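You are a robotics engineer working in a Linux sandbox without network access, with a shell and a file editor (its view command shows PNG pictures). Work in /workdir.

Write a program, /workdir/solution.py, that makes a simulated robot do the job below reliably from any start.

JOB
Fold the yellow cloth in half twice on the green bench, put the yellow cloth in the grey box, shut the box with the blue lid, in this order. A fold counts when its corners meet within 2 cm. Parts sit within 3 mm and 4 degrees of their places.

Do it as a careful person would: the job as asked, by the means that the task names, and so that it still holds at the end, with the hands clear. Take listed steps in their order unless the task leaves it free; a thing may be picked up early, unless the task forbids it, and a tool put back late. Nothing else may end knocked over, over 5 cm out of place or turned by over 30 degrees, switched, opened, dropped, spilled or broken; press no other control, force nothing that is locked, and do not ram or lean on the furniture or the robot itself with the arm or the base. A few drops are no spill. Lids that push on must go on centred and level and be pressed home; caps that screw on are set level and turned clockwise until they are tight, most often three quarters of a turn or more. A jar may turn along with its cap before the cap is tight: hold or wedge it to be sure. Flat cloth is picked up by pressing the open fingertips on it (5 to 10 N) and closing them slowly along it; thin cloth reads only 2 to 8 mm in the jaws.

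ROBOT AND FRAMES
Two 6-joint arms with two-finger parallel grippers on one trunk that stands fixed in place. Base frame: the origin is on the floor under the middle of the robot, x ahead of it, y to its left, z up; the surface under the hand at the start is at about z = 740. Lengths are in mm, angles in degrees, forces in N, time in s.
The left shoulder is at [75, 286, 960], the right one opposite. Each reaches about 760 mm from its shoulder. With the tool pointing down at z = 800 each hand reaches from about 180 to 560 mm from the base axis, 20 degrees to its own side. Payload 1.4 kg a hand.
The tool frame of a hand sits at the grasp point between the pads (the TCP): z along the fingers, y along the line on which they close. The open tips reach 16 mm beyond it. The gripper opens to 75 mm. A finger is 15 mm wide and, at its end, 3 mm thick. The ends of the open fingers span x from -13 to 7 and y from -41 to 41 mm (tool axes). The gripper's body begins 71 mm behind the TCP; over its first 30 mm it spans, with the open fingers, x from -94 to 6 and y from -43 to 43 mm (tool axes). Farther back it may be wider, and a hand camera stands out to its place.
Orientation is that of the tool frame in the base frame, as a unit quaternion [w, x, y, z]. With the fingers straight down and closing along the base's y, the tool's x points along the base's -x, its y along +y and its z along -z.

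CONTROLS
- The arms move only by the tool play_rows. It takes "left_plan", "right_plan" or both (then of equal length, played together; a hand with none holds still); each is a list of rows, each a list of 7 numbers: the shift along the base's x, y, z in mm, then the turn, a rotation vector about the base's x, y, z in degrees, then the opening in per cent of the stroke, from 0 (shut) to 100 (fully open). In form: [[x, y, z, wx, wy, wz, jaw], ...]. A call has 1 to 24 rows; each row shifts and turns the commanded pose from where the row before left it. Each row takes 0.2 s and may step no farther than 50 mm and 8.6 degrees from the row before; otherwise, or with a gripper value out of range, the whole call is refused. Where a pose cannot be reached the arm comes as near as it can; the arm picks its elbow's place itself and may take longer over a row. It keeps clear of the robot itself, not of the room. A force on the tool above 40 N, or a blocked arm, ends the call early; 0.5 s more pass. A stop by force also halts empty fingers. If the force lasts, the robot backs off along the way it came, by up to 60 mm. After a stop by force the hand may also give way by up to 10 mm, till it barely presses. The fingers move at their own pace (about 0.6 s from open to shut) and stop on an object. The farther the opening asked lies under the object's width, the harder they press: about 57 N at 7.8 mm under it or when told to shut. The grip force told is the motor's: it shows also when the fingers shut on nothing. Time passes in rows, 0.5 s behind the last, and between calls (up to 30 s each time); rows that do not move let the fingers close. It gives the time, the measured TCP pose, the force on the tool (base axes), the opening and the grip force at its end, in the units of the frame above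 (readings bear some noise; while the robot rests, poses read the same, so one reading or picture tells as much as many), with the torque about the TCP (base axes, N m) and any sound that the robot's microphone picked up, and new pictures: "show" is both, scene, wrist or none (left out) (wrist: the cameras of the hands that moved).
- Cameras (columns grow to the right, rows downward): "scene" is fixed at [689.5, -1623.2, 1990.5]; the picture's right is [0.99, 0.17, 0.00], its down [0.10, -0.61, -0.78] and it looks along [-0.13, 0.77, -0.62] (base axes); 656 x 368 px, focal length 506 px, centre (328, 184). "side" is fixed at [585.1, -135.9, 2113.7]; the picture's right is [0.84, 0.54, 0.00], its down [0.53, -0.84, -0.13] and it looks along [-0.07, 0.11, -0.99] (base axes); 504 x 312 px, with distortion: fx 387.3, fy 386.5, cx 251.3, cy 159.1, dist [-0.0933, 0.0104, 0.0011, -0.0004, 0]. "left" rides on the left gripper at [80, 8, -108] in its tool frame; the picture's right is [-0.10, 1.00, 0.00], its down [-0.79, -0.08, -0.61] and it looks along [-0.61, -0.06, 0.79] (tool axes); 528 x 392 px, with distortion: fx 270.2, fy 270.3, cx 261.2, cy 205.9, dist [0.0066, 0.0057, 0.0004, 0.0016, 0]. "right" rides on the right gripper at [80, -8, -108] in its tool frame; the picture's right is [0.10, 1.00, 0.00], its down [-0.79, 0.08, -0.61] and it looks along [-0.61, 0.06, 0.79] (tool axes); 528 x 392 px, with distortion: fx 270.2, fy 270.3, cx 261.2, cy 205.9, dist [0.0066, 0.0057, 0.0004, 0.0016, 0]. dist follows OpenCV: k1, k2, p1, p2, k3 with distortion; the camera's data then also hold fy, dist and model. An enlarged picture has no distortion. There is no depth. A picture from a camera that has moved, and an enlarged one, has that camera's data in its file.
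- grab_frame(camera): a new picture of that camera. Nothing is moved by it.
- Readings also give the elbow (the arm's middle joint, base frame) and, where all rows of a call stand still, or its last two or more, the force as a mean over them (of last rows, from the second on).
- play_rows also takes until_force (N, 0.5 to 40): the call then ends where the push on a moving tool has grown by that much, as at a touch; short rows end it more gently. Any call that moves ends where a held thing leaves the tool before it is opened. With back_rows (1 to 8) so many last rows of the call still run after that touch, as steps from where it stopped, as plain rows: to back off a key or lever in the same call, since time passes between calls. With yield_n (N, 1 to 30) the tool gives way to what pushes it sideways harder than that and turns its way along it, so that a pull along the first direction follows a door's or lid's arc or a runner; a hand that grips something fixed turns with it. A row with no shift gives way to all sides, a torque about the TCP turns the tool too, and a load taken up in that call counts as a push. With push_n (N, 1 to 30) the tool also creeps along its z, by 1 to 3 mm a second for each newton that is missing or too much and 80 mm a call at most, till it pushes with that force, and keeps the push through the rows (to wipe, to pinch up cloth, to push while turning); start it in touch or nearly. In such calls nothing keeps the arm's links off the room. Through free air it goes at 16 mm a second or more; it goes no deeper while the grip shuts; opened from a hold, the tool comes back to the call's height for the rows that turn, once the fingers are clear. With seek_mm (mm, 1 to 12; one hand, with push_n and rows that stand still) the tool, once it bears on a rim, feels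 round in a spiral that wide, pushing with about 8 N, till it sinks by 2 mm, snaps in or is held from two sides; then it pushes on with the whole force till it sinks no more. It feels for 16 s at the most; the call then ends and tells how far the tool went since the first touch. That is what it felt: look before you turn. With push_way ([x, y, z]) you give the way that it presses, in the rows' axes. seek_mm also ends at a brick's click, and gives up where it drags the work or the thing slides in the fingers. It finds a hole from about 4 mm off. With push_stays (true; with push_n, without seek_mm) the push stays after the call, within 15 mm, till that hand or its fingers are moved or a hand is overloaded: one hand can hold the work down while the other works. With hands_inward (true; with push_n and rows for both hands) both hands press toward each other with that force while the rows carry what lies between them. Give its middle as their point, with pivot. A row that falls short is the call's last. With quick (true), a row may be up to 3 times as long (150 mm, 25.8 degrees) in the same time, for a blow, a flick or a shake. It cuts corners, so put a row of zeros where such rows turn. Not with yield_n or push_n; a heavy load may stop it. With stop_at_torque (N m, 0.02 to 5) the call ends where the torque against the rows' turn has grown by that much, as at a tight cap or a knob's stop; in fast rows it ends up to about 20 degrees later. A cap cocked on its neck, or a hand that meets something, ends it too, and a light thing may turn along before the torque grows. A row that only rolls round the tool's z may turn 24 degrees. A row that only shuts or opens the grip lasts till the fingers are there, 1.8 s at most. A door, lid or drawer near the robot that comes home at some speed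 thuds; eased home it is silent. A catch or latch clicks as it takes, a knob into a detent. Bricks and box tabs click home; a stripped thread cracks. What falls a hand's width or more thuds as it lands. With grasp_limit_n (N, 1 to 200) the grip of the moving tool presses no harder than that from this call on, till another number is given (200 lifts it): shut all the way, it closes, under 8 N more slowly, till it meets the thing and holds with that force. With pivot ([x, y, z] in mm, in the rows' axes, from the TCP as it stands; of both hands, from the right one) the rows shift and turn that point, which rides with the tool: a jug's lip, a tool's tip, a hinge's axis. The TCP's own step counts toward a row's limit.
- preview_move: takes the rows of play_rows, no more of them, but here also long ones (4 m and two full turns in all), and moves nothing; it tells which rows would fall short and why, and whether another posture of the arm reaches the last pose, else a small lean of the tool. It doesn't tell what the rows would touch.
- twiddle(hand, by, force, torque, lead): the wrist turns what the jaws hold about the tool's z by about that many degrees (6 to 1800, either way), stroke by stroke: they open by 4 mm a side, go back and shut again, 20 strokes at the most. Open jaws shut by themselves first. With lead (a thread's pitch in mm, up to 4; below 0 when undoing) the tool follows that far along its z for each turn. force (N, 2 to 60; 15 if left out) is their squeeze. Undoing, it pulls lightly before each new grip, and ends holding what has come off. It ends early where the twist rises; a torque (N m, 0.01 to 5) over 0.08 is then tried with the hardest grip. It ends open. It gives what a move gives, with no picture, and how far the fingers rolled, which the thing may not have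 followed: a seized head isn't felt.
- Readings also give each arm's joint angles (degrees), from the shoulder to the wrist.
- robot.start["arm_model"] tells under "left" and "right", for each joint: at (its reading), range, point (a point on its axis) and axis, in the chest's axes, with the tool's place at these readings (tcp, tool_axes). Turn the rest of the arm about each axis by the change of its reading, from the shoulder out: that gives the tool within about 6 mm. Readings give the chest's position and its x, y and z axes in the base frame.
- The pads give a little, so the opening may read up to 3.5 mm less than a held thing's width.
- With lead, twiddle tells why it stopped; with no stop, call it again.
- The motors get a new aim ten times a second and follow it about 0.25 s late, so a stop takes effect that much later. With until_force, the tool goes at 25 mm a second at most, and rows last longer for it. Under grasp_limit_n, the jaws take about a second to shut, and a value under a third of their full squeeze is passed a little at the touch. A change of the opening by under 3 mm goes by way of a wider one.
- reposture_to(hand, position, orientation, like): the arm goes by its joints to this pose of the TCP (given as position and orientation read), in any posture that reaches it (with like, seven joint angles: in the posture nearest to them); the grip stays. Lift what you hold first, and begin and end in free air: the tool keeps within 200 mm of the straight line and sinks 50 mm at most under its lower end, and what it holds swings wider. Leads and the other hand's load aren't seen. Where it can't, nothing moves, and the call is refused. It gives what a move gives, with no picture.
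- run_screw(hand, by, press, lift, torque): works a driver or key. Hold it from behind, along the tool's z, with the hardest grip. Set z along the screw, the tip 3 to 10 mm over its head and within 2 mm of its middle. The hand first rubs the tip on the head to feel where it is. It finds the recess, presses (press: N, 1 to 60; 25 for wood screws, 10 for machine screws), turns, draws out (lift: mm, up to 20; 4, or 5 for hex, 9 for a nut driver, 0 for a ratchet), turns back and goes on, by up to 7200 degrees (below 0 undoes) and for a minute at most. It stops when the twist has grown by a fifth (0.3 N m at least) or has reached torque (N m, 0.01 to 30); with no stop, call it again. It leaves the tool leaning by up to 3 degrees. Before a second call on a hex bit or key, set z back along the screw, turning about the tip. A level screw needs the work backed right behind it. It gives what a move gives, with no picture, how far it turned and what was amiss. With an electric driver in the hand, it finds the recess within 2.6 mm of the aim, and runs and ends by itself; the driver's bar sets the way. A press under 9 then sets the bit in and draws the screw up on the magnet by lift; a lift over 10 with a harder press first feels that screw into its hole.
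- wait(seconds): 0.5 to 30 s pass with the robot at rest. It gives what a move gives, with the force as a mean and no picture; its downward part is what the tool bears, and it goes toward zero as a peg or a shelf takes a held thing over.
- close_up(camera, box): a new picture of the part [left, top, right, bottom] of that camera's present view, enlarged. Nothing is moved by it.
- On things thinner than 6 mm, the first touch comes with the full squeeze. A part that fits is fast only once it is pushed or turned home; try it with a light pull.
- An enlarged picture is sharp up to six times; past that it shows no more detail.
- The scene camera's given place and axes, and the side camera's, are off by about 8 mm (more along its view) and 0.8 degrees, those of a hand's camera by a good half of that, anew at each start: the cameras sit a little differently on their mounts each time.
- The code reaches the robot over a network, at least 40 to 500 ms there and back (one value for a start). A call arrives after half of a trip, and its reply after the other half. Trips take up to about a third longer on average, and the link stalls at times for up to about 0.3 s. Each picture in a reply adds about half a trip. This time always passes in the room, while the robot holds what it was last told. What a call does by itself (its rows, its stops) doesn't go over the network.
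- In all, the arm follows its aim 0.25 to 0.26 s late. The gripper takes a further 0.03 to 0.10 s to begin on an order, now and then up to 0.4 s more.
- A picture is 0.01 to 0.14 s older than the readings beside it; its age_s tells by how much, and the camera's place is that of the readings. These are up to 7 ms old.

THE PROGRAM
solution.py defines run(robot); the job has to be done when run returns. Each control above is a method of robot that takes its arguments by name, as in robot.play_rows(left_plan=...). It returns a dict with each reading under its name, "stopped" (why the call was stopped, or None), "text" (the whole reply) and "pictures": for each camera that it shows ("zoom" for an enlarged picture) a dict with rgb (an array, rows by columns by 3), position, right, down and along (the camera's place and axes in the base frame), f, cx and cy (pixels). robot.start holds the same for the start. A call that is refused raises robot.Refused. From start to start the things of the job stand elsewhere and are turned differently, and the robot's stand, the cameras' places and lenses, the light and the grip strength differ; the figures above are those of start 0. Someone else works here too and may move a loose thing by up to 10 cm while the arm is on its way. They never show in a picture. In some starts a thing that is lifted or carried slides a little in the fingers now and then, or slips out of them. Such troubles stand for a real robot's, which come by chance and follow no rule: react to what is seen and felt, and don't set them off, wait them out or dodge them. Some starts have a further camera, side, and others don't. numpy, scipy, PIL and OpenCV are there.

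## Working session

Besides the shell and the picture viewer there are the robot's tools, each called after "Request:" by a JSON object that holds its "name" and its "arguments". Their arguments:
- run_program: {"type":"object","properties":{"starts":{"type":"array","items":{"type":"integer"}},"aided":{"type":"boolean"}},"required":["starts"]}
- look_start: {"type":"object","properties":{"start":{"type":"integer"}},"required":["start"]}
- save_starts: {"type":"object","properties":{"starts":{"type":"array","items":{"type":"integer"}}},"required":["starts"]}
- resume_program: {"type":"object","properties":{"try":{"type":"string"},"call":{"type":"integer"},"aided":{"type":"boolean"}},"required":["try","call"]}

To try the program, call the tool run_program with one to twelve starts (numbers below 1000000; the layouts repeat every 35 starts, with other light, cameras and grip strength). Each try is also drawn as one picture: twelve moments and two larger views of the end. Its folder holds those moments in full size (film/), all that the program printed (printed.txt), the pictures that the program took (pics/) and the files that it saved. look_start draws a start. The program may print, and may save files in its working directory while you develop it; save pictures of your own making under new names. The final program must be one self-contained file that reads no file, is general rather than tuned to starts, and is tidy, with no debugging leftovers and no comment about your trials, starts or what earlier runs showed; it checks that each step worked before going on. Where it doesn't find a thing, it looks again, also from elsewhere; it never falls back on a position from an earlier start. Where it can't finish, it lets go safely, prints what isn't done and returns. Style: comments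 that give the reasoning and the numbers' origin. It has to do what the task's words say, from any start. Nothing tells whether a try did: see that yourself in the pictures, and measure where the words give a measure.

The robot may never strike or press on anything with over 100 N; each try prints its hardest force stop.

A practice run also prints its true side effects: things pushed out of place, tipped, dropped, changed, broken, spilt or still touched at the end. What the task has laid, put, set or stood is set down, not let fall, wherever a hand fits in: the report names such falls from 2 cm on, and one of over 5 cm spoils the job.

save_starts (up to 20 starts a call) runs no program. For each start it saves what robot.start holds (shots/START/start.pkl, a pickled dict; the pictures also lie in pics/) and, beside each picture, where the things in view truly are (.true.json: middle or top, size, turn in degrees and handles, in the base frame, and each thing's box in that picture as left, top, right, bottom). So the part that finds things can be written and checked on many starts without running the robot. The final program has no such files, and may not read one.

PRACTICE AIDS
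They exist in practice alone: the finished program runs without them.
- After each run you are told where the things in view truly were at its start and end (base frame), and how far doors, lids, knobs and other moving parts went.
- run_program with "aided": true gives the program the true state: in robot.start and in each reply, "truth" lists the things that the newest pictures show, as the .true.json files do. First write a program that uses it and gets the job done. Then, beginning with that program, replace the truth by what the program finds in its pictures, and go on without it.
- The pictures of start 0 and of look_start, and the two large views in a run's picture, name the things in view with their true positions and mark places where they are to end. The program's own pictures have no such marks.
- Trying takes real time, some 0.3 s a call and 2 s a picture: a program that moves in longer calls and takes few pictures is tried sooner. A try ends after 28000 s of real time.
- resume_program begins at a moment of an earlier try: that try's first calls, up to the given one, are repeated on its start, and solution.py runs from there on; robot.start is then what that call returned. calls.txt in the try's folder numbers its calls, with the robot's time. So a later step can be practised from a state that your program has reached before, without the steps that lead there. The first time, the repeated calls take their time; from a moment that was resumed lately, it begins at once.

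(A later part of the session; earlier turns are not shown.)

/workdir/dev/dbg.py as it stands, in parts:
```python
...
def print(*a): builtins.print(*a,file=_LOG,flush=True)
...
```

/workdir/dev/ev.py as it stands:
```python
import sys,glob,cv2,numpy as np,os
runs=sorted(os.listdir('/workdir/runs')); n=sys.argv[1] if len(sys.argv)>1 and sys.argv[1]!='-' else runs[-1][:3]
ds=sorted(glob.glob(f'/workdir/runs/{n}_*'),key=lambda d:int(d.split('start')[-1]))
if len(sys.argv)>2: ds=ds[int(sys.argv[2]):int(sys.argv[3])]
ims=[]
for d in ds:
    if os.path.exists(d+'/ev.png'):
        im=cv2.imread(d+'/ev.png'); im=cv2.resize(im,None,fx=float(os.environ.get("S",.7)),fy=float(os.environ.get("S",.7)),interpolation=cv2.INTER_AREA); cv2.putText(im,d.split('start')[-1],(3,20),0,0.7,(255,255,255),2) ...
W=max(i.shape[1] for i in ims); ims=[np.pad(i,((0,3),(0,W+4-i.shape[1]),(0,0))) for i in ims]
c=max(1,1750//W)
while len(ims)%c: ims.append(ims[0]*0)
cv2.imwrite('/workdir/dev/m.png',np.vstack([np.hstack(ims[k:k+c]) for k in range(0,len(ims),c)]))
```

```bash
cd /workdir && cat dev/e15.py dev/e16.py | cut -c1-220; for n in 026 027 028 029; do d=$(ls -d runs/${n}_* | head -1); echo "$d $(stat -c %y $d | cut -c9-16) $(ls $d | tr '\n' ' ' | cut -c1-500)"; done; python3 -c "import mujoco" ; nproc; which gcc g++ cc clang; python3 -c "import numba"
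```

```text
TILTS=((26,26),(20,32),(32,20),(14,38),(38,14))
def side_by_side(rig, middle, angle, span, lean, spare=0.0):
    for tilts in TILTS:
        if all(arm.reaches(tip + spare * way, rot, 4.0) for arm, (tip, rot) in pair(rig, middle, angle, span, tilts, lean).items()
               for way in (unit((tip - arm.base) * [1, 1, 0]), -AHEAD)):
            return np.array(tilts, float)
    return None

def sweep(rig, sheet, pins, way, opening, force):
    arms=list(pins)
    grips=shifted(pins,-way*opening/2)
    rig.travel(raised(grips,70),opening)
    rig.move([shifted(grips,12*UP)],80); rig.settle(shifted(grips,12*UP))
    rig.press(grips,force); show(rig,'press',arms,grips)
    jaws=list(np.linspace(opening,0,2+int(opening/6))[1:])+[0,0]
    rig.play({a:[a.order(t-way*j/2,r,-force*UP) for j in jaws] for a,(t,r) in pins.items()},jaws)
    show(rig,'shut',arms,pins)
    for a in arms: a.trim=np.zeros(6)
    rig.move([pins],80)

def track(views, sheet, end, bench, shift):
    pivot=sheet.on_edge(end); points=np.vstack([v.on_level(v.cloth_border(3),bench+2) for v in views])
    def local(x,p): return (p-pivot-np.r_[x[:2],0])@turn(UP*x[2])+pivot
    x=np.r_[shift[:2],0]
    for gate in (40,20,10):
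        p=local(x,points); off=outline_miss(p[:,:2],sheet.corners[:,:2],sheet.bows)[0]
        near=points[((pivot-p)@sheet.normals[end]<75)&(np.abs(off)<gate)]
        x=fit([(lambda x:outline_miss(local(x,near)[:,:2],sheet.corners[:,:2],sheet.bows)[0],np.arange(3))],np.r_[shift[:2],0],[30,30,10],[gate/2,gate/4,gate/5],x)
    note('track',x,shift,len(near))
    return Sheet((sheet.corners-pivot)@turn(UP*x[2]).T+pivot+np.r_[x[:2],0],sheet.bows)

def flip(rig, sheet, loose, P):
    bite,opening,force,lean=P['bite'],P['opening'],P['force'],P['lean']
    k=sheet.facing(loose); way=unit(sheet.edges[k]); way=way*np.sign(way[0]); angle=bearing(way)
    near,far=sheet.facing(-way),sheet.facing(way)
    ends=[sheet.on_edge(near,share)+bite*way+UP for share in (20/sheet.lengths[near],1-20/sheet.lengths[near])]
    across=np.cross(UP,way); span=(ends[0]-ends[1])@across; middle=(ends[0]+ends[1])/2
    tilts=side_by_side(rig,middle-way*opening/2,angle,span,lean)
    note('flip',middle,angle,span,tilts,(ends[0]-ends[1])@way)
    def at(mid,tilts,lean,extra=0): 
        return {a:(t+way*a.side*((ends[0]-ends[1])@way)/2*extra,r) for a,(t,r) in pair(rig,mid,angle,span,tilts,lean).items()}
    pins=at(middle,tilts,lean,1)
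    radius=(sheet.on_edge(k)-middle)@way; crease=middle+radius*way
    for drag in range(0,200,10):
        last=side_by_side(rig,crease+(radius-drag)*way+10*UP,angle,span,P['back'],10)
        if last is not None: break
    note('drag',drag,radius,last)
    sweep(rig,sheet,pins,way,opening,force)
    carry(rig,[at(middle+15*way+45*UP,tilts,0,1)],50)
    for a in rig.arms: snap(rig,a,'Xup')
    if drag:
        carry(rig,[at(middle+(55-drag)*way+115*UP,tilts,0,1)],60)
    carry(rig,[at(crease+(s-drag)*way+h*UP,last,0) for s,h in ((-20,radius-8),(30,radius-14))],60)
    views=[rig.look(a) for a in rig.arms]
    moved=track(views,sheet,far,rig.bench,-drag*way); draw(rig,views,moved,'Xtrack')
    way2=unit(moved.edges[k]); way2*=np.sign(way2[0]); across2=np.cross(UP,way2)
    def mirror(s,h,lean):
        out={}
        for a,(t,r) in pair(rig,middle,bearing(way2),span,last,lean).items():
            d=pins[a][0]-sheet.on_edge(k)
            out[a]=(moved.on_edge(k)-(d@way+radius-s)*way2+(d@across)*across2+h*UP,r)
        return out
    path=[mirror(radius*math.cos(t)*0.96,radius*math.sin(t)*0.88,P['back']) for t in np.radians([55,35,20])]+[mirror(radius,P['high'],P['back'])]
    carry(rig,path,50); rig.settle(path[-1])
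    for a in rig.arms: snap(rig,a,'Xlaid')
    jaws=[6,14,24,34,44,44]
    rig.play({a:[a.order(t+way2*j/2,r) for j in jaws] for a,(t,r) in path[-1].items()},jaws)
    end=shifted(path[-1],way2*(22+P['iron']))
    rig.move([eased(end),raised(end,70)],50)
    rig.places['cloth']=moved.middle+75*way2
    return way2

D=dict(bite=28,opening=45,force=12,lean=4,back=0,high=10,iron=0)
VAR={1:{},2:dict(iron=20),12:dict(bite=22,opening=38),13:dict(bite=35,opening=50,iron=20),14:dict(lean=6,force=16),15:dict(back=-10),20:dict(force=8),24:dict(lean=2.5)}
def run(robot):
    global strip_site
    rig=Rig(robot); begin(rig); L,R=rig.arms
    P={**D,**VAR[which(robot)]}; note('VAR',VAR[which(robot)])
    sg=1 if which(robot) in (1,2,14,13) else -1
    strip_site=lambda rig,size:(np.array([445.,-30*sg,rig.bench]),-55*sg)
    sheet=survey(rig); size=sheet.lengths.mean()
    loose=fold_cloth(rig,sheet,FIRST,AHEAD,size)
    sheet=inspect(rig,10.0)
    checkpoint(rig,'s1',sheet=(sheet.corners,sheet.bows),loose=loose,size=size)
    try: loose=flip(rig,sheet,loose,P)
    except Trouble as t: note('TROUBLE',t); return
    sheet=inspect(rig,10.0); corner_views(rig,sheet,2,loose)
    checkpoint(rig,'s2',sheet=(sheet.corners,sheet.bows),loose=loose,size=size)
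TILTS=((26,26),(20,32),(32,20),(14,38),(38,14))
def side_by_side(rig, middle, angle, span, lean, spare=0.0):
    for tilts in TILTS:
        if all(arm.reaches(tip + spare * way, rot, 4.0) for arm, (tip, rot) in pair(rig, middle, angle, span, tilts, lean).items()
               for way in (unit((tip - arm.base) * [1, 1, 0]), -AHEAD)):
            return np.array(tilts, float)
    return None

def sweep(rig, pins, way, P, watch):
    arms=list(pins); opening,force=P['opening'],P['force']
    grips=shifted(pins,-way*opening/2)
    rig.travel(raised(grips,70),opening)
    rig.move([shifted(grips,12*UP)],80); rig.settle(shifted(grips,12*UP))
    rig.press(grips,force); show(rig,'press',arms,grips); tipzoom(rig,watch,'X',90)
    marks=np.linspace(opening,0,5); side={a:P['side'] for a in arms}
    for j0,j1 in zip(marks,marks[1:]):
        jaws=list(np.linspace(j0,j1,4)[1:])
        if j1==0: jaws+=[0,0]
        rig.play({a:[a.order(t-way*j/2,r,-force*UP+side[a]*way) for j in jaws] for a,(t,r) in pins.items()},jaws)
        for a in arms:
            e=turn_vector(a.pose()[1]@pins[a][1].T)
            lag=(pins[a][0]-way*a.width/2-a.tip())@way
            note('  step',a.name[0],'w',a.width,'lag',lag,'z',a.tip()[2]-rig.bench,'lean',P['lean']-e@np.cross(UP,way),'F',a.force@way,a.force[2])
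            side[a]=float(np.clip(side[a]+P['gain']*lag,0,10))
        tipzoom(rig,watch,'X',90)
    for a in arms: a.trim=np.zeros(6)
    rig.move([pins],80)

def run(robot):
    rig,kw=resume(robot); sheet=Sheet(*kw['sheet']); loose=kw['loose']
    note('VAR',P)
    bite,opening,force,lean=P['bite'],P['opening'],P['force'],P['lean']
    k=sheet.facing(loose); way=unit(sheet.edges[k]); way=way*np.sign(way[0]); angle=bearing(way)
    near,far=sheet.facing(-way),sheet.facing(way)
    ends=[sheet.on_edge(near,share)+bite*way+UP for share in (20/sheet.lengths[near],1-20/sheet.lengths[near])]
    across=np.cross(UP,way); span=(ends[0]-ends[1])@across; middle=(ends[0]+ends[1])/2
    tilts=side_by_side(rig,middle-way*opening/2,angle,span,lean)
    def at(mid,tilts,lean,extra=0): 
        return {a:(t+way*a.side*((ends[0]-ends[1])@way)/2*extra,r) for a,(t,r) in pair(rig,mid,angle,span,tilts,lean).items()}
    pins=at(middle,tilts,lean,1)
    watch=rig.left if loose@across>0 else rig.right
    sweep(rig,pins,way,P,watch)
    rig.move([eased(at(middle+15*way+45*UP,tilts,0,1))],50); show(rig,'up')
    tipzoom(rig,watch,'X',130)
runs/026_start1 21 18:42 calls.txt film film.png log.txt pics printed.txt s1_42.ck solution.py z01_shut.png z02_shut.png z03_lift_l.png z04_lift_r.png z05_inspect_l.png z06_inspect_r.png z07_X_l.png z08_X_r.png z09_inspect_l.png z10_inspect_r.png z11_X_l.png z12_X_r.png z13_inspect_l.png z14_inspect_r.png 
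runs/027_start1 21 18:49 calls.txt film film.png log.txt pics printed.txt solution.py z01_shut.png z02_shut.png z03_lift_l.png z04_lift_r.png 
runs/028_start1 21 18:53 calls.txt film film.png log.txt pics printed.txt s1_42.ck solution.py z01_shut.png z02_shut.png z03_lift_l.png z04_lift_r.png z05_inspect_l.png z06_inspect_r.png z07_Xup_l.png z08_Xup_r.png z09_Xtrack_l.png z10_Xtrack_r.png 
runs/029_start1 21 18:58 calls.txt film film.png log.txt printed.txt solution.py 
2which: no gcc in (/usr/local/sbin:/usr/local/bin:/usr/sbin:/usr/bin:/sbin:/bin)
which: no g++ in (/usr/local/sbin:/usr/local/bin:/usr/sbin:/usr/bin:/sbin:/bin)
which: no cc in (/usr/local/sbin:/usr/local/bin:/usr/sbin:/usr/bin:/sbin:/bin)
which: no clang in (/usr/local/sbin:/usr/local/bin:/usr/sbin:/usr/bin:/sbin:/bin)
Traceback (most recent call last):
  File "<string>", line 1, in <module>
    import numba
ModuleNotFoundError: No module named 'numba'
```

```bash
cd /workdir && ls runs/008_start1 runs/009_start1 runs/010_start1 runs/011_* | tr '\n' ' '; sed -n 1,80p dev/f1a.py | cut -c1-200; python3 - <<'E'
import cv2,glob,numpy as np
fs=sorted(glob.glob('/workdir/runs/008_start1/z*.png'))+sorted(glob.glob('/workdir/runs/009_start1/z*.png'))
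ims=[]
for f in fs:
    im=cv2.resize(cv2.imread(f),(300,225)); cv2.putText(im,f[14:17]+f.split('/')[-1][:-4],(2,14),0,.45,(255,255,255),1); ims.append(im)
while len(ims)%6: ims.append(ims[0]*0)
cv2.imwrite('/workdir/dev/m.png',np.vstack([np.hstack(ims[k:k+6]) for k in range(0,len(ims),6)]))
E
```

```text
runs/008_start1: calls.txt film film.png log.txt pics printed.txt rig.pkl solution.py z01_press_l.png z02_press_r.png z03_shut_l.png z04_shut_r.png z05_f1lift.png z06_f1start.png z07_f1laid.png z08_open_l.png z09_open_r.png z10_up_l.png z11_up_r.png z12_f1.png z13_press_r.png z14_shut_r.png z15_f2lift.png  runs/009_start1: cal.ck calls.txt f1.ck film film.png log.txt pics printed.txt solution.py z01_pinchshut_l.png z02_pinchshut_r.png z03_lift.png z04_lift_l.png z05_lift_r.png z06_half.png z07_half_l.png z08_half_r.png z09_laid.png z10_laid_l.png z11_laid_r.png z12_up_l.png z13_up_r.png z14_f1.png  runs/010_start1: calls.txt film film.png log.txt pics printed.txt solution.py z01_w70f10_l.png z02_w70f10.png z03_w30f18_l.png z04_w30f18.png z05_w50f3_r.png z06_w50f3.png z07_w16f10_r.png z08_w16f10.png z09_end.png  runs/011_start1: calls.txt film film.png log.txt pics printed.txt solution.py z01_pinchshut_r.png z02_l60.png z03_lift.png z04_lift_r.png z05_lift_l.png def fold(rig,C,bows,inset=5,w=40,pull=8,tilt=20):
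    L,R=rig.arms; c=C.mean(0)
    ml,mr=(C[2]+C[3])/2,(C[0]+C[1])/2; u=unit(ml-mr); yaw=bearing(u)-90; fw=heading(yaw)
    mid=np.sin(np.pi*.5*(1+np.arange(5)))
    ml=ml+u*(bows[2]@mid); mr=mr-u*(bows[0]@mid)
    G={L:(ml-inset*u+UP,hand_axes(yaw-90,tilt)),R:(mr+inset*u+UP,hand_axes(yaw+90,tilt))}
    pinch(rig,G,w)
    end=np.array([0,30,0.]); way=fw; Ln=150-w/2
    at=lambda d,z,e=end:{a:(g[0]+e+d*way+z*UP+a.side*u*pull/2,g[1]) for a,g in G.items()}
    P=[at(0,z,0) for z in (15,80,Ln+15)]
    rig.move({a:[p[a] for p in P] for a in G},70); show(rig,'lift'); zoom(rig,'scene',c+[0,0,60],260,'lift')
    for a in G: snap(rig,a,'lift')
    rig.move(at(-Ln-30,Ln+15),70)
    P=[at(-Ln-5,Ln-8),at(-Ln*.5,Ln*.5)]
    rig.move({a:[p[a] for p in P] for a in G},50); zoom(rig,'scene',c+end-Ln/2*way,260,'half')
    for a in G: snap(rig,a,'half')
    P=[at(0,12)]
    rig.move({a:[p[a] for p in P] for a in G},50); show(rig,'laid',list(G),P[-1]); zoom(rig,'scene',c+end-Ln/2*way,260,'laid')
    for a in G: snap(rig,a,'laid')
    rig.hold(list(G),[5,10,16,16])
    rig.move(at(15,100),70)
    for a in G: snap(rig,a,'up')
    park(rig); zoom(rig,'side',c-70*fw,220,'f1')
    checkpoint(rig,'f1',C=C,bows=bows)
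```

View /workdir/dev/m.png

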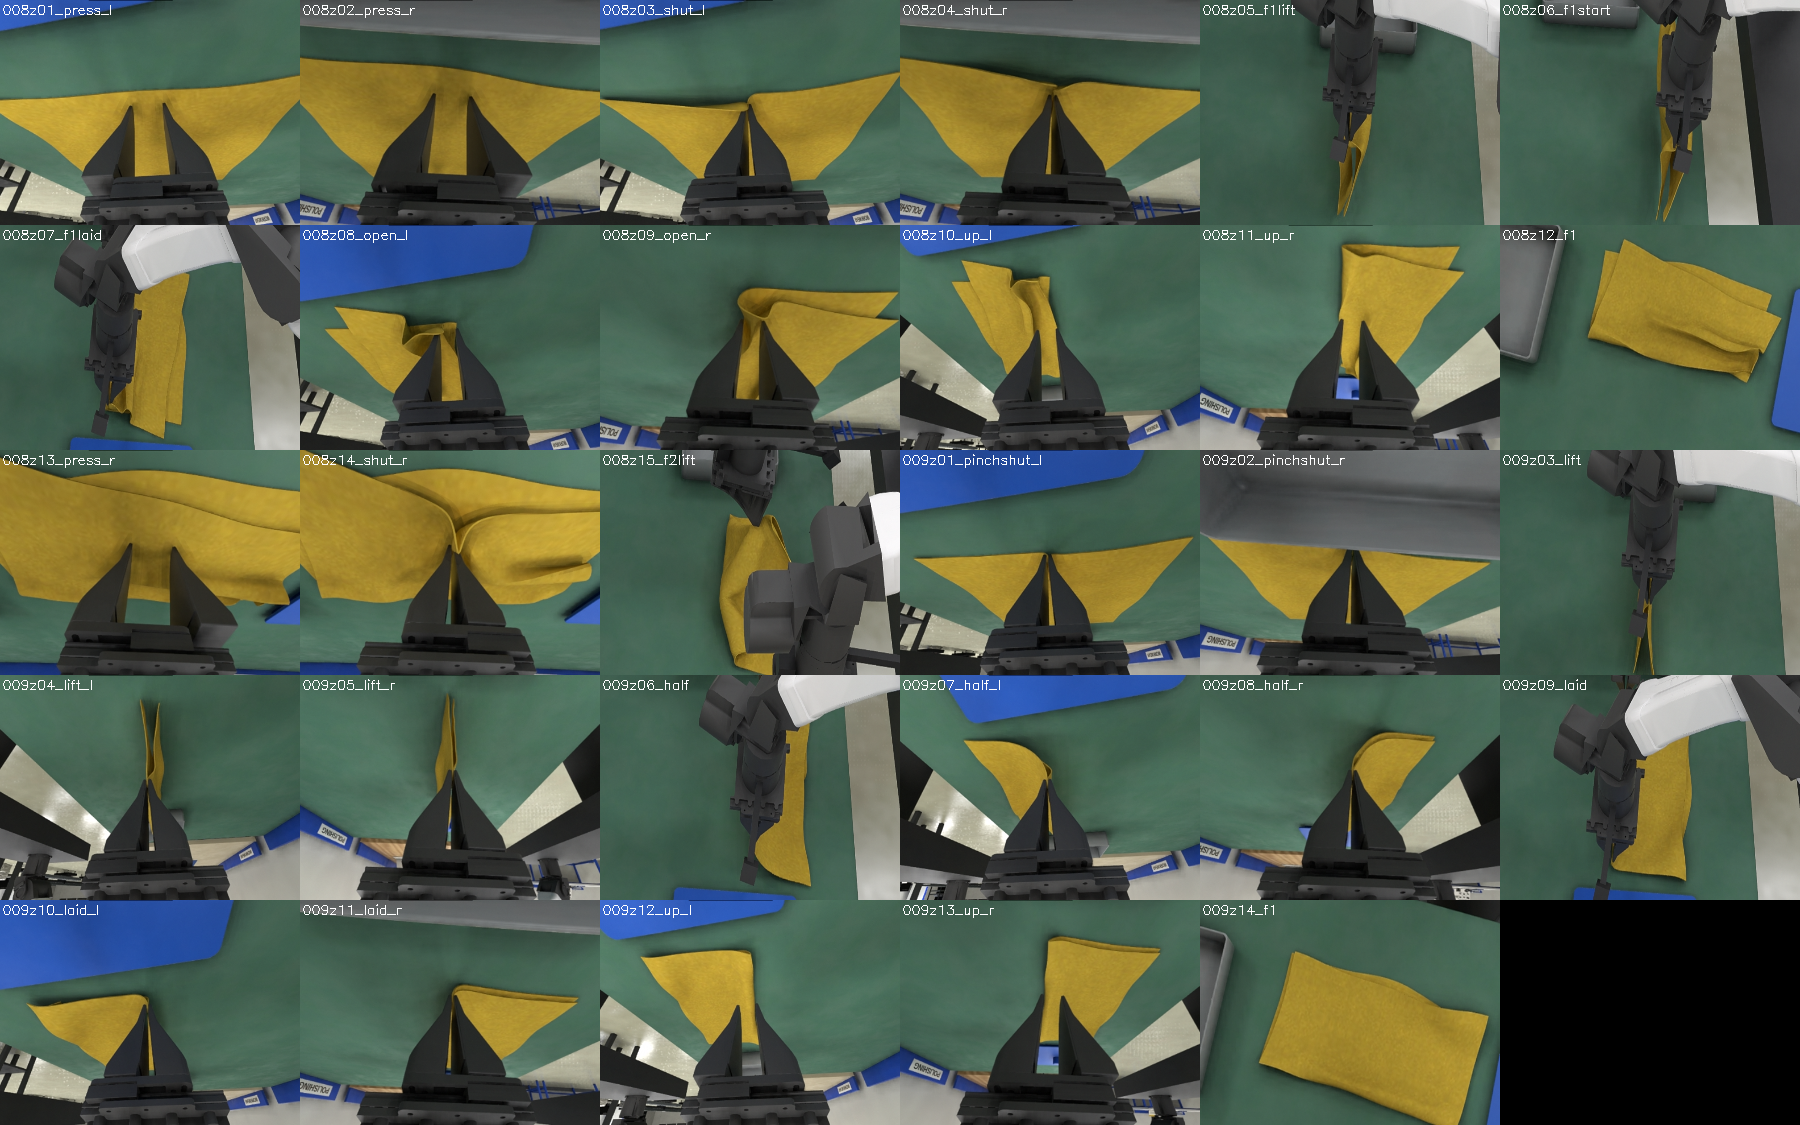

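```bash
cd /workdir && grep -l "flip" runs/*/solution.py | cut -c6-8 | uniq | tr '\n' ' '; echo; for f in e17 e18 e19 e20 e21 e22 e23 e24 e25 e27 e30 e31 e32 e33 e34 e35 e36 e37 e38 e40; do echo "$f: $(grep -E '^def ' dev/$f.py | sed 's/def //; s/(.*//' | tr '\n' ' ')"; done; python3 - <<'E'
import cv2,glob,numpy as np
fs=sorted(glob.glob('/workdir/runs/028_*/z0[7-9]*.png'))+sorted(glob.glob('/workdir/runs/028_*/z1*.png'))
fs=sorted(fs); print(len(fs))
ims=[]
for f in fs[:36]:
    im=cv2.resize(cv2.imread(f),(260,195)); cv2.putText(im,f.split('/')[-2][9:]+f.split('/')[-1][:-4],(2,14),0,.45,(255,255,255),1); ims.append(im)
while len(ims)%6: ims.append(ims[0]*0)
cv2.imwrite('/workdir/dev/m.png',np.vstack([np.hstack(ims[k:k+6]) for k in range(0,len(ims),6)]))
E
```

```text
027 028 033 040 041 043 072 
e17: fold1 fold2 run 
e18: side_by_side sweep track frame flip run 
e19: sweep pack run 
e20: blade pack run 
e21: blade run 
e22: blade upright sweep track frame flip run 
e23: blade run 
e24: hands sweep free_end flip packet_views run 
e25: fold1 edge_picture wide fold2 packet_views run 
e27: blade pack run 
e30: squeeze corner_at let_go fold_strip 
e31: let_go tz pinch_strip 
e32: let_go pinch_strip 
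e33: let_go pinch_strip packet_laying carry 
e34: let_go pinch_strip packet_laying carry 
e35: let_go packet_laying relays 
e36: let_go fold_sheet pinch_strip 
e37: let_go tz side_look find_grip stow 
e38: let_go tz ev_corner side_look find_grip gather tip_of stow 
e40: run 
20
```

View /workdir/dev/m.png

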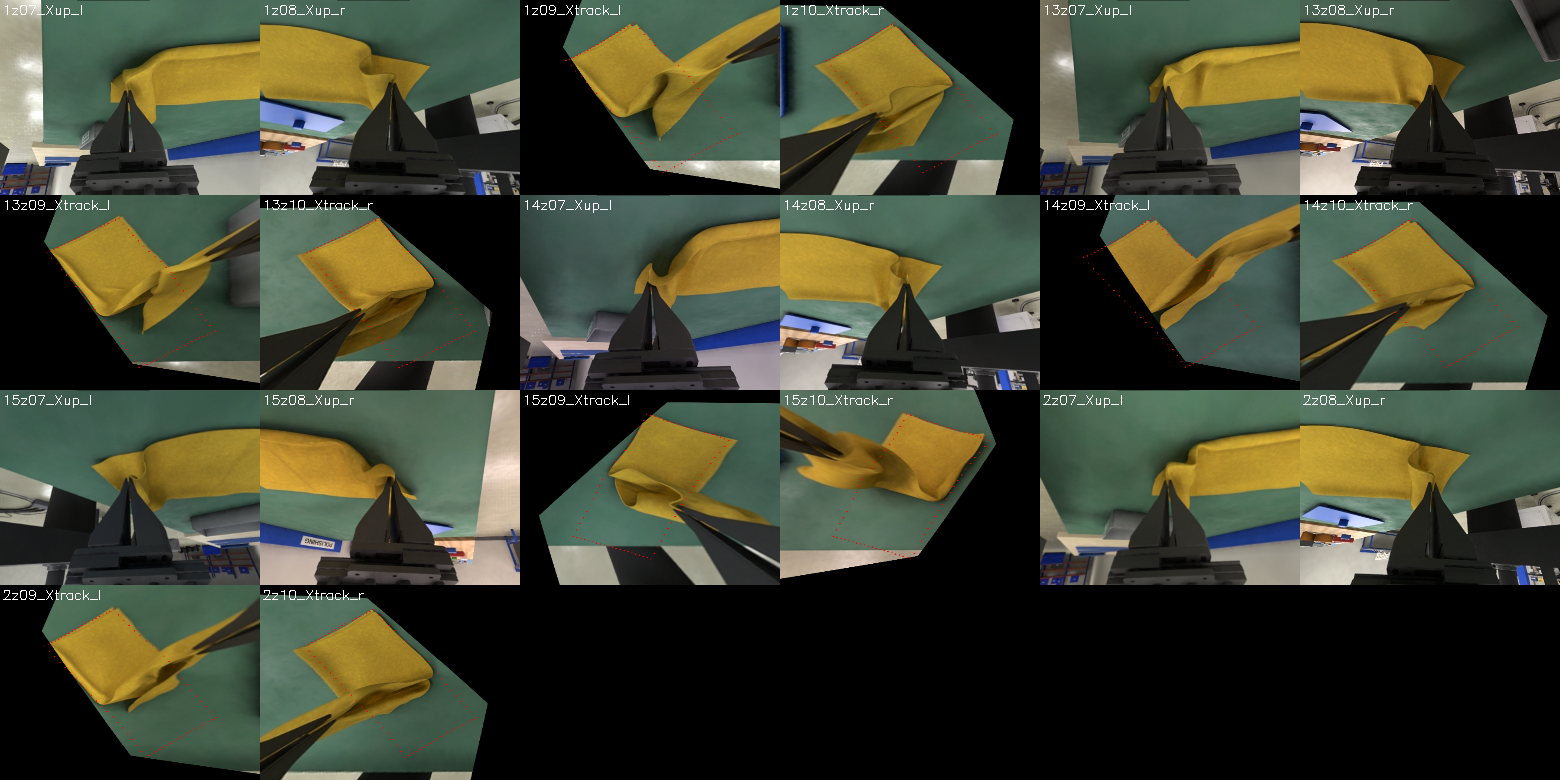

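```bash
cd /workdir && cat dev/e24.py | cut -c1-200; ls runs/043_start1 runs/072_start* | tr '\n' ' ' | cut -c1-900; python3 - <<'E'
import cv2,glob,numpy as np
fs=sorted(glob.glob('/workdir/runs/043_*/z*X*.png'))
print(len(fs))
ims=[]
for f in fs[:42]:
    im=cv2.resize(cv2.imread(f),(230,190)); cv2.putText(im,f.split('/')[-2][9:]+f.split('/')[-1][:-4],(2,14),0,.45,(255,255,255),1); ims.append(im)
while len(ims)%7: ims.append(ims[0]*0)
cv2.imwrite('/workdir/dev/m.png',np.vstack([np.hstack(ims[k:k+7]) for k in range(0,len(ims),7)]))
E
```

```text
def hands(rig, middle, angle, span, tilt, lean, lower=0):
    return pair(rig, middle, angle, span, tilt, lean)

def sweep(rig, arm, pin, way, opening, force):
    jaws=list(np.linspace(opening,0,2+int(opening/6))[1:])+[0,0]
    rig.play({arm:[arm.order(pin[0]-way*j/2,pin[1],-force*UP+P['side']*way) for j in jaws]},jaws)
    note('  swept',arm.name,'w',arm.width,'lag',(pin[0]-arm.tip())@way,(pin[0]-arm.tip())@np.cross(UP,way),'z',arm.tip()[2]-rig.bench)
    arm.trim=np.zeros(6)

def free_end(views, bench, corner, way, width=148):
    """fits the free end: corner = its open (left) corner"""
    points=np.vstack([v.on_level(v.cloth_border(3),bench+2) for v in views])
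    def local(x,p): return (p-np.r_[x[:2],bench])@turn(UP*x[2])
    def miss(x,p):
        q=local(x,p); return np.max([-q[:,0],q[:,1],-q[:,1]-x[3]],axis=0)
    x=x0=np.r_[corner[:2],bearing(way),width]
    for gate in (60,30,15,8):
        near=points[(local(x,points)[:,0]<70)&(np.abs(miss(x,points))<gate)]
        x=fit([(lambda x:miss(x,near),np.arange(4))],x0,[40,40,10,3],[gate/2,gate/4,gate/5],x)
    note('free end',x,x0,len(near),np.median(np.abs(miss(x,near))))
    return np.r_[x[:2],bench],x[2],x[3]

def flip(rig, sheet, loose, size):
    bite,opening,span,inset=P['bite'],P['opening'],P['span'],P['inset']
    oa,sa=rig.arms
    k=sheet.facing(loose); way=unit(sheet.edges[k]); near=sheet.corners[k]
    if way[0]<0: way,near=-way,sheet.corners[(k+1)%4]
    angle=bearing(way); inward=heading(angle-90); tilts=P['tilts']
    middle=near+bite*way+(inset+span/2)*inward+UP
    pins=pair(rig,middle,angle,span,tilts,P['lean'])
    note('flip',middle,angle,sheet.lengths)
    grips=shifted(pins,-way*opening/2)
    rig.travel(raised(grips,70),opening)
    rig.move([shifted(grips,25*UP)],80); rig.move([shifted(grips,12*UP)],50); rig.settle(shifted(grips,12*UP))
    rig.press(grips,P['force'])
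    sweep(rig,sa,pins[sa],way,opening,P['force']); tipzoom(rig,sa,'Yspine',90)
    up=P['up'][0]*way-P['up'][1]*inward+P['up'][2]*UP
    rig.move([{sa:pins[sa]},eased(shifted({sa:pins[sa]},up*[.3,.3,.55])),eased(shifted({sa:pins[sa]},up))],50)
    tipzoom(rig,oa,'Yraised',90)
    sweep(rig,oa,pins[oa],way,opening,P['force2']); tipzoom(rig,oa,'Yshut',90)
    rig.move([{oa:pins[oa]}],80)
    span+=P['pull']
    carry(rig,[pair(rig,middle+(35*way+55*UP),angle,span,tilts)],50)
    tipzoom(rig,oa,'Yup',130)
    L=size-bite; tl=(22,22)
    edge=np.array([P['xn'],P['y'],rig.bench]); fin=P['final']; w=heading(fin); D=P['drag']
    carry(rig,[pair(rig,middle+f*way+h*UP,angle,span,tl,5) for f,h in ((90,170),(110,L+15))],80)
    carry(rig,[pair(rig,edge-(D+10)*w+(L+15)*UP,fin,span,tl,5)],70)
    snap(rig,oa,'Yhang')
    half=size/2-bite
    carry(rig,[pair(rig,edge+f*w+h*UP,fin,span,tl,l) for f,h,l in ((5-D,L-8,5),(size/2+15-D,half-5,10),(size/2+40,half-15,15))],50)
    carry(rig,[pair(rig,edge+f*w+h*UP,fin,span,tl,l) for f,h,l in ((size/2-10,half-15,10),(95,85,5))],60)
    views=[rig.look(a) for a in rig.arms]
    for v in views: keep(v.rgb,'Ytrack')
    corner,angle,width=free_end(views,rig.bench,edge+74*heading(fin+90),w)
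    way,inward=heading(angle),heading(angle-90)
    end=corner+(bite+P['short'])*way+(inset+P['span']/2)*inward
    path=[pair(rig,end+back*way+h*UP,angle,span,tl,l*P['lean2']) for back,h,l in ((45,60,.5),(18,28,1),(0,P['high'],1))]
    carry(rig,path,50); rig.settle(path[-1])
    tipzoom(rig,oa,'Ylaid',90); tipzoom(rig,sa,'Ylaid',90)
    jaws=[5,10,16,22,22]; n=np.cos(np.radians(P['lean2']))*way+np.sin(np.radians(P['lean2']))*UP
    rig.play({a:[a.order(*eased(shifted(path[-1],n*j/2))[a]) for j in jaws] for a in rig.arms},jaws)
    for a in rig.arms: a.trim=np.zeros(6)
    end=shifted(path[-1],n*11-way*P['back']+P['rise']*UP)
    rig.move([eased(end),raised(end,70)],50)
    rig.places['cloth']=corner+75*way+75*inward
    rig.open_side=1; rig.way=-way; rig.corner=corner
    return -way

def packet_views(rig,sheet,corner):
    a=rig.right
    rig.travel({rig.left:rig.home(rig.left),a:viewpoint(a,sheet.middle+[-10,0,0],320,0,-12,18)},75)
    closeup(rig,a,sheet.middle,'Xpacket',half=110,step=.4)
    a=rig.left; C=min(sheet.corners,key=lambda p:np.linalg.norm(p-corner))
    rig.travel({rig.right:rig.home(rig.right)})
    rig.travel(eased({a:(C+[10,0,45],hand_axes(-45,20))}),75)
    v=View(rig.start0['pictures'][a.name],a); c=v.pixels(C+[8,-8,0])[0]; r=38*v.focal/np.linalg.norm(C-v.place)
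    pic=rig.robot.close_up(camera=a.name,box=[int(max(0,c[0]-r)),int(max(0,c[1]-r)),int(min(528,c[0]+r)),int(min(392,c[1]+r))])['pictures']['zoom']
    im=pic['rgb'].copy(); w=View(pic,a)
    im=np.clip(im.astype(np.float32)*2.2-1.2*cv2.GaussianBlur(im,(0,0),8),0,255).astype(np.uint8)
    for p in w.pixels([C+[i,j,4] for i in range(-40,41,10) for j in range(-40,41,10)]): cv2.circle(im,(int(p[0]),int(p[1])),2,(255,0,0),-1)
    keep(im,'Xside')

D=dict(bite=26,opening=34,force=7,force2=4,side=1,lean=2,high=12,span=110,pull=2,inset=22,up=(35,18,55),short=0,tilts=(20,28),
       xn=360.,y=0.,final=0,drag=30,lean2=35,back=35,rise=12)
VAR={2:{},3:{},12:dict(up=(50,26,60)),13:dict(up=(50,26,60)),14:dict(bite=22,opening=30),15:dict(bite=22,opening=30)}
def run(robot):
    global strip_site,P
    rig=Rig(robot); begin(rig); L,R=rig.arms
    P={**D,**VAR[which(robot)]}; note('VAR',VAR[which(robot)])
    strip_site=lambda rig,size:(np.array([445.,20,rig.bench]),55)
    sheet=survey(rig); size=sheet.lengths.mean()
    loose=fold_cloth(rig,sheet,FIRST,AHEAD,size)
    sheet=inspect(rig,10.0)
    checkpoint(rig,'s1',sheet=(sheet.corners,sheet.bows),loose=loose,size=size)
    loose=flip(rig,sheet,loose,size)
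    sheet=inspect(rig,10.0); packet_views(rig,sheet,rig.corner)
    checkpoint(rig,'s2',sheet=(sheet.corners,sheet.bows),loose=loose,size=size)
runs/072_start0: calls.txt ev.png film film.png log.txt pics printed.txt solution.py z01_inspect_l.png z02_inspect_r.png z03_inspect_l.png z04_inspect_r.png z05_inspect_l.png z06_inspect_r.png z07_inspect_l.png z08_inspect_r.png z09_inspect_l.png z10_inspect_r.png z11_inspect_l.png z12_inspect_r.png z13_inspect_l.png z14_inspect_r.png z15_inspect_l.png z16_inspect_r.png  runs/072_start1: calls.txt ev.png film film.png log.txt o_e.png pics printed.txt solution.py z01_inspect_l.png z02_inspect_r.png  runs/072_start2: calls.txt ev.png film film.png log.txt pics printed.txt solution.py z01_inspect_l.png z02_inspect_r.png z03_inspect_l.png z04_inspect_r.png z05_inspect_l.png z06_inspect_r.png z07_inspect_l.png z08_inspect_r.png z09_inspect_l.png z10_inspect_r.png z11_inspect_l.png z12_inspect_r.png z13_inspect_l.png z14_inspect_r.png  runs/072_start3: calls.txt ev.png film film.png log.txt o_
0ls: cannot access 'runs/043_start1': No such file or directory
Traceback (most recent call last):
  File "<stdin>", line 8, in <module>
ValueError: need at least one array to concatenate
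```

View /workdir/dev/m.png

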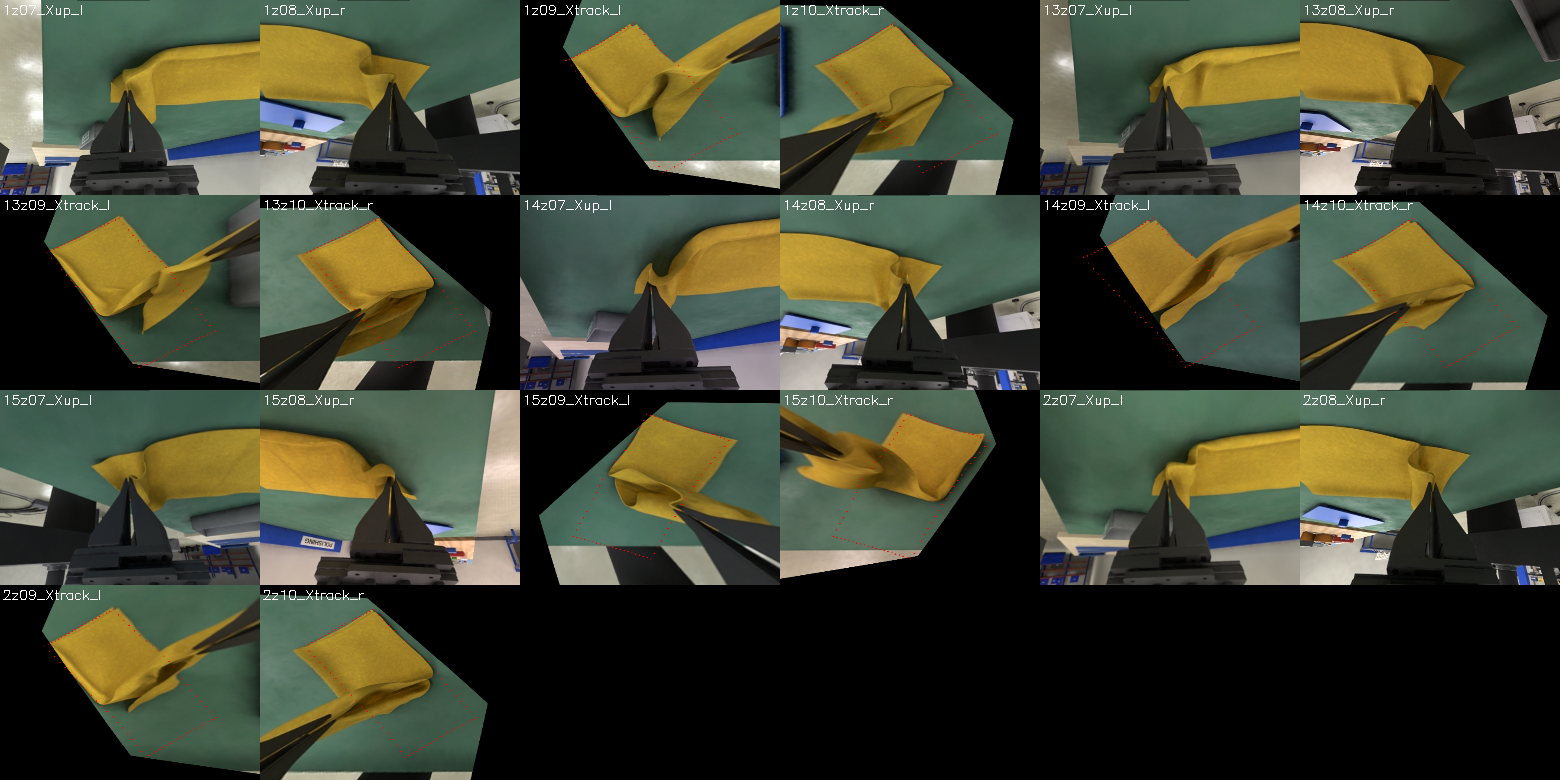

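```bash
cd /workdir && ls runs/043_start2 runs/041_start2 | tr '\n' ' ' | cut -c1-900; python3 - <<'E'
import cv2,glob,numpy as np
fs=sorted(glob.glob('/workdir/runs/043_*/z*Y[ul]*.png')+glob.glob('/workdir/runs/043_*/z*Ytrack.png')+glob.glob('/workdir/runs/04[13]_*/z*X[ps]*.png'))
print(len(fs))
ims=[]
for f in fs[:42]:
    im=cv2.resize(cv2.imread(f),(230,190)); cv2.putText(im,f.split('/')[-2].replace('start','')+f.split('/')[-1][:-4],(2,14),0,.45,(255,255,255),1); ims.append(im)
while len(ims)%7: ims.append(ims[0]*0)
cv2.imwrite('/workdir/dev/m.png',np.vstack([np.hstack(ims[k:k+7]) for k in range(0,len(ims),7)]))
E
```

```text
runs/041_start2: calls.txt film film.png log.txt pics printed.txt s1_42.ck s2_80.ck solution.py z01_shut.png z02_shut.png z03_lift_l.png z04_lift_r.png z05_inspect_l.png z06_inspect_r.png z07_Yspine_l.png z08_Yraised_r.png z09_Yshut_r.png z10_Yup_r.png z11_Ylaid_r.png z12_inspect_l.png z13_inspect_r.png z14_Xpacket.png  runs/043_start2: calls.txt film film.png log.txt pics printed.txt s1_43.ck solution.py z01_shut.png z02_shut.png z03_lift_l.png z04_lift_r.png z05_inspect_l.png z06_inspect_r.png z07_Yspine_r.png z08_Yraised_l.png z09_Yshut_l.png 
6
```

View /workdir/dev/m.png

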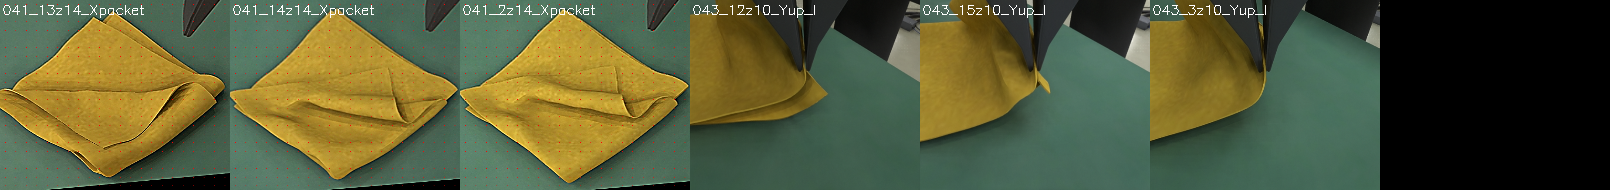

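```bash
cd /workdir && for n in 082 083 084 085 086 087 088 089; do d=$(ls -d runs/${n}_* | head -1); echo "$n $(grep '^VAR=' $d/solution.py | cut -c1-200) $(python3 -c "import cv2;print(cv2.imread('$d/ev.png').shape)" 2>/dev/null)"; done; S=.6 python3 dev/ev.py 087 0 12
```

```text
082 VAR={**{k:dict(skew=2) for k in (0,2,4,8,10,13)},**{k:dict(skew=0,along=0) for k in (1,3,7,9,12,14)}} (300, 806, 3)
083 VAR={**{k:dict(skew=4.5) for k in (2,10,13)},**{k:dict(skew=0) for k in (1,3,12,14)}} (300, 2820, 3)
084 VAR={**{k:dict(m=-1) for k in (0,1,2,3,7,8,10,12)},**{k:dict(diag=55) for k in (4,9,13,14)}} (300, 1872, 3)
085 VAR={**{k:dict(m=-1) for k in (0,2,3,10,12,14)},**{k:dict(m=1) for k in (4,9,13,15,22,23)}} (300, 806, 3)
086 VAR={**{k:dict(ex=8,i=5) for k in (0,1,2)},**{k:dict(ex=12,i=6) for k in (3,4,7)},**{k:dict(ex=12,i=8) for k in (8,9,10)},**{k:dict(ex=16,i=8) for k in (12,13,14)}} (300, 1809, 3)
087 VAR={**{k:dict(gd=34,axis=45) for k in (1,2,3)},**{k:dict(gd=42,axis=45) for k in (4,8,9)},**{k:dict(gd=32,axis=35) for k in (10,12,13)},**{k:dict(gd=40,axis=35) for k in (14,22,23)}} (300, 2061, 3)
088 VAR={**{k:dict(axis=25,extra=0,bias=1) for k in (1,2,3)},**{k:dict(axis=25,extra=9,bias=1) for k in (4,8,9)},**{k:dict(axis=10,extra=0,least=22,bias=1,roll=2) for k in (10,12,13)},**{k:dict(axis=35,ex (300, 2416, 3)
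089 VAR={**{k:dict(w0=46) for k in (1,2,3,4)},**{k:dict(w0=46,shove=28,tforce=6,side=5) for k in (8,9,10,12)},**{k:dict(w0=64,shove=28,troll=3) for k in (13,14,22,23)}} (300, 2416, 3)
```

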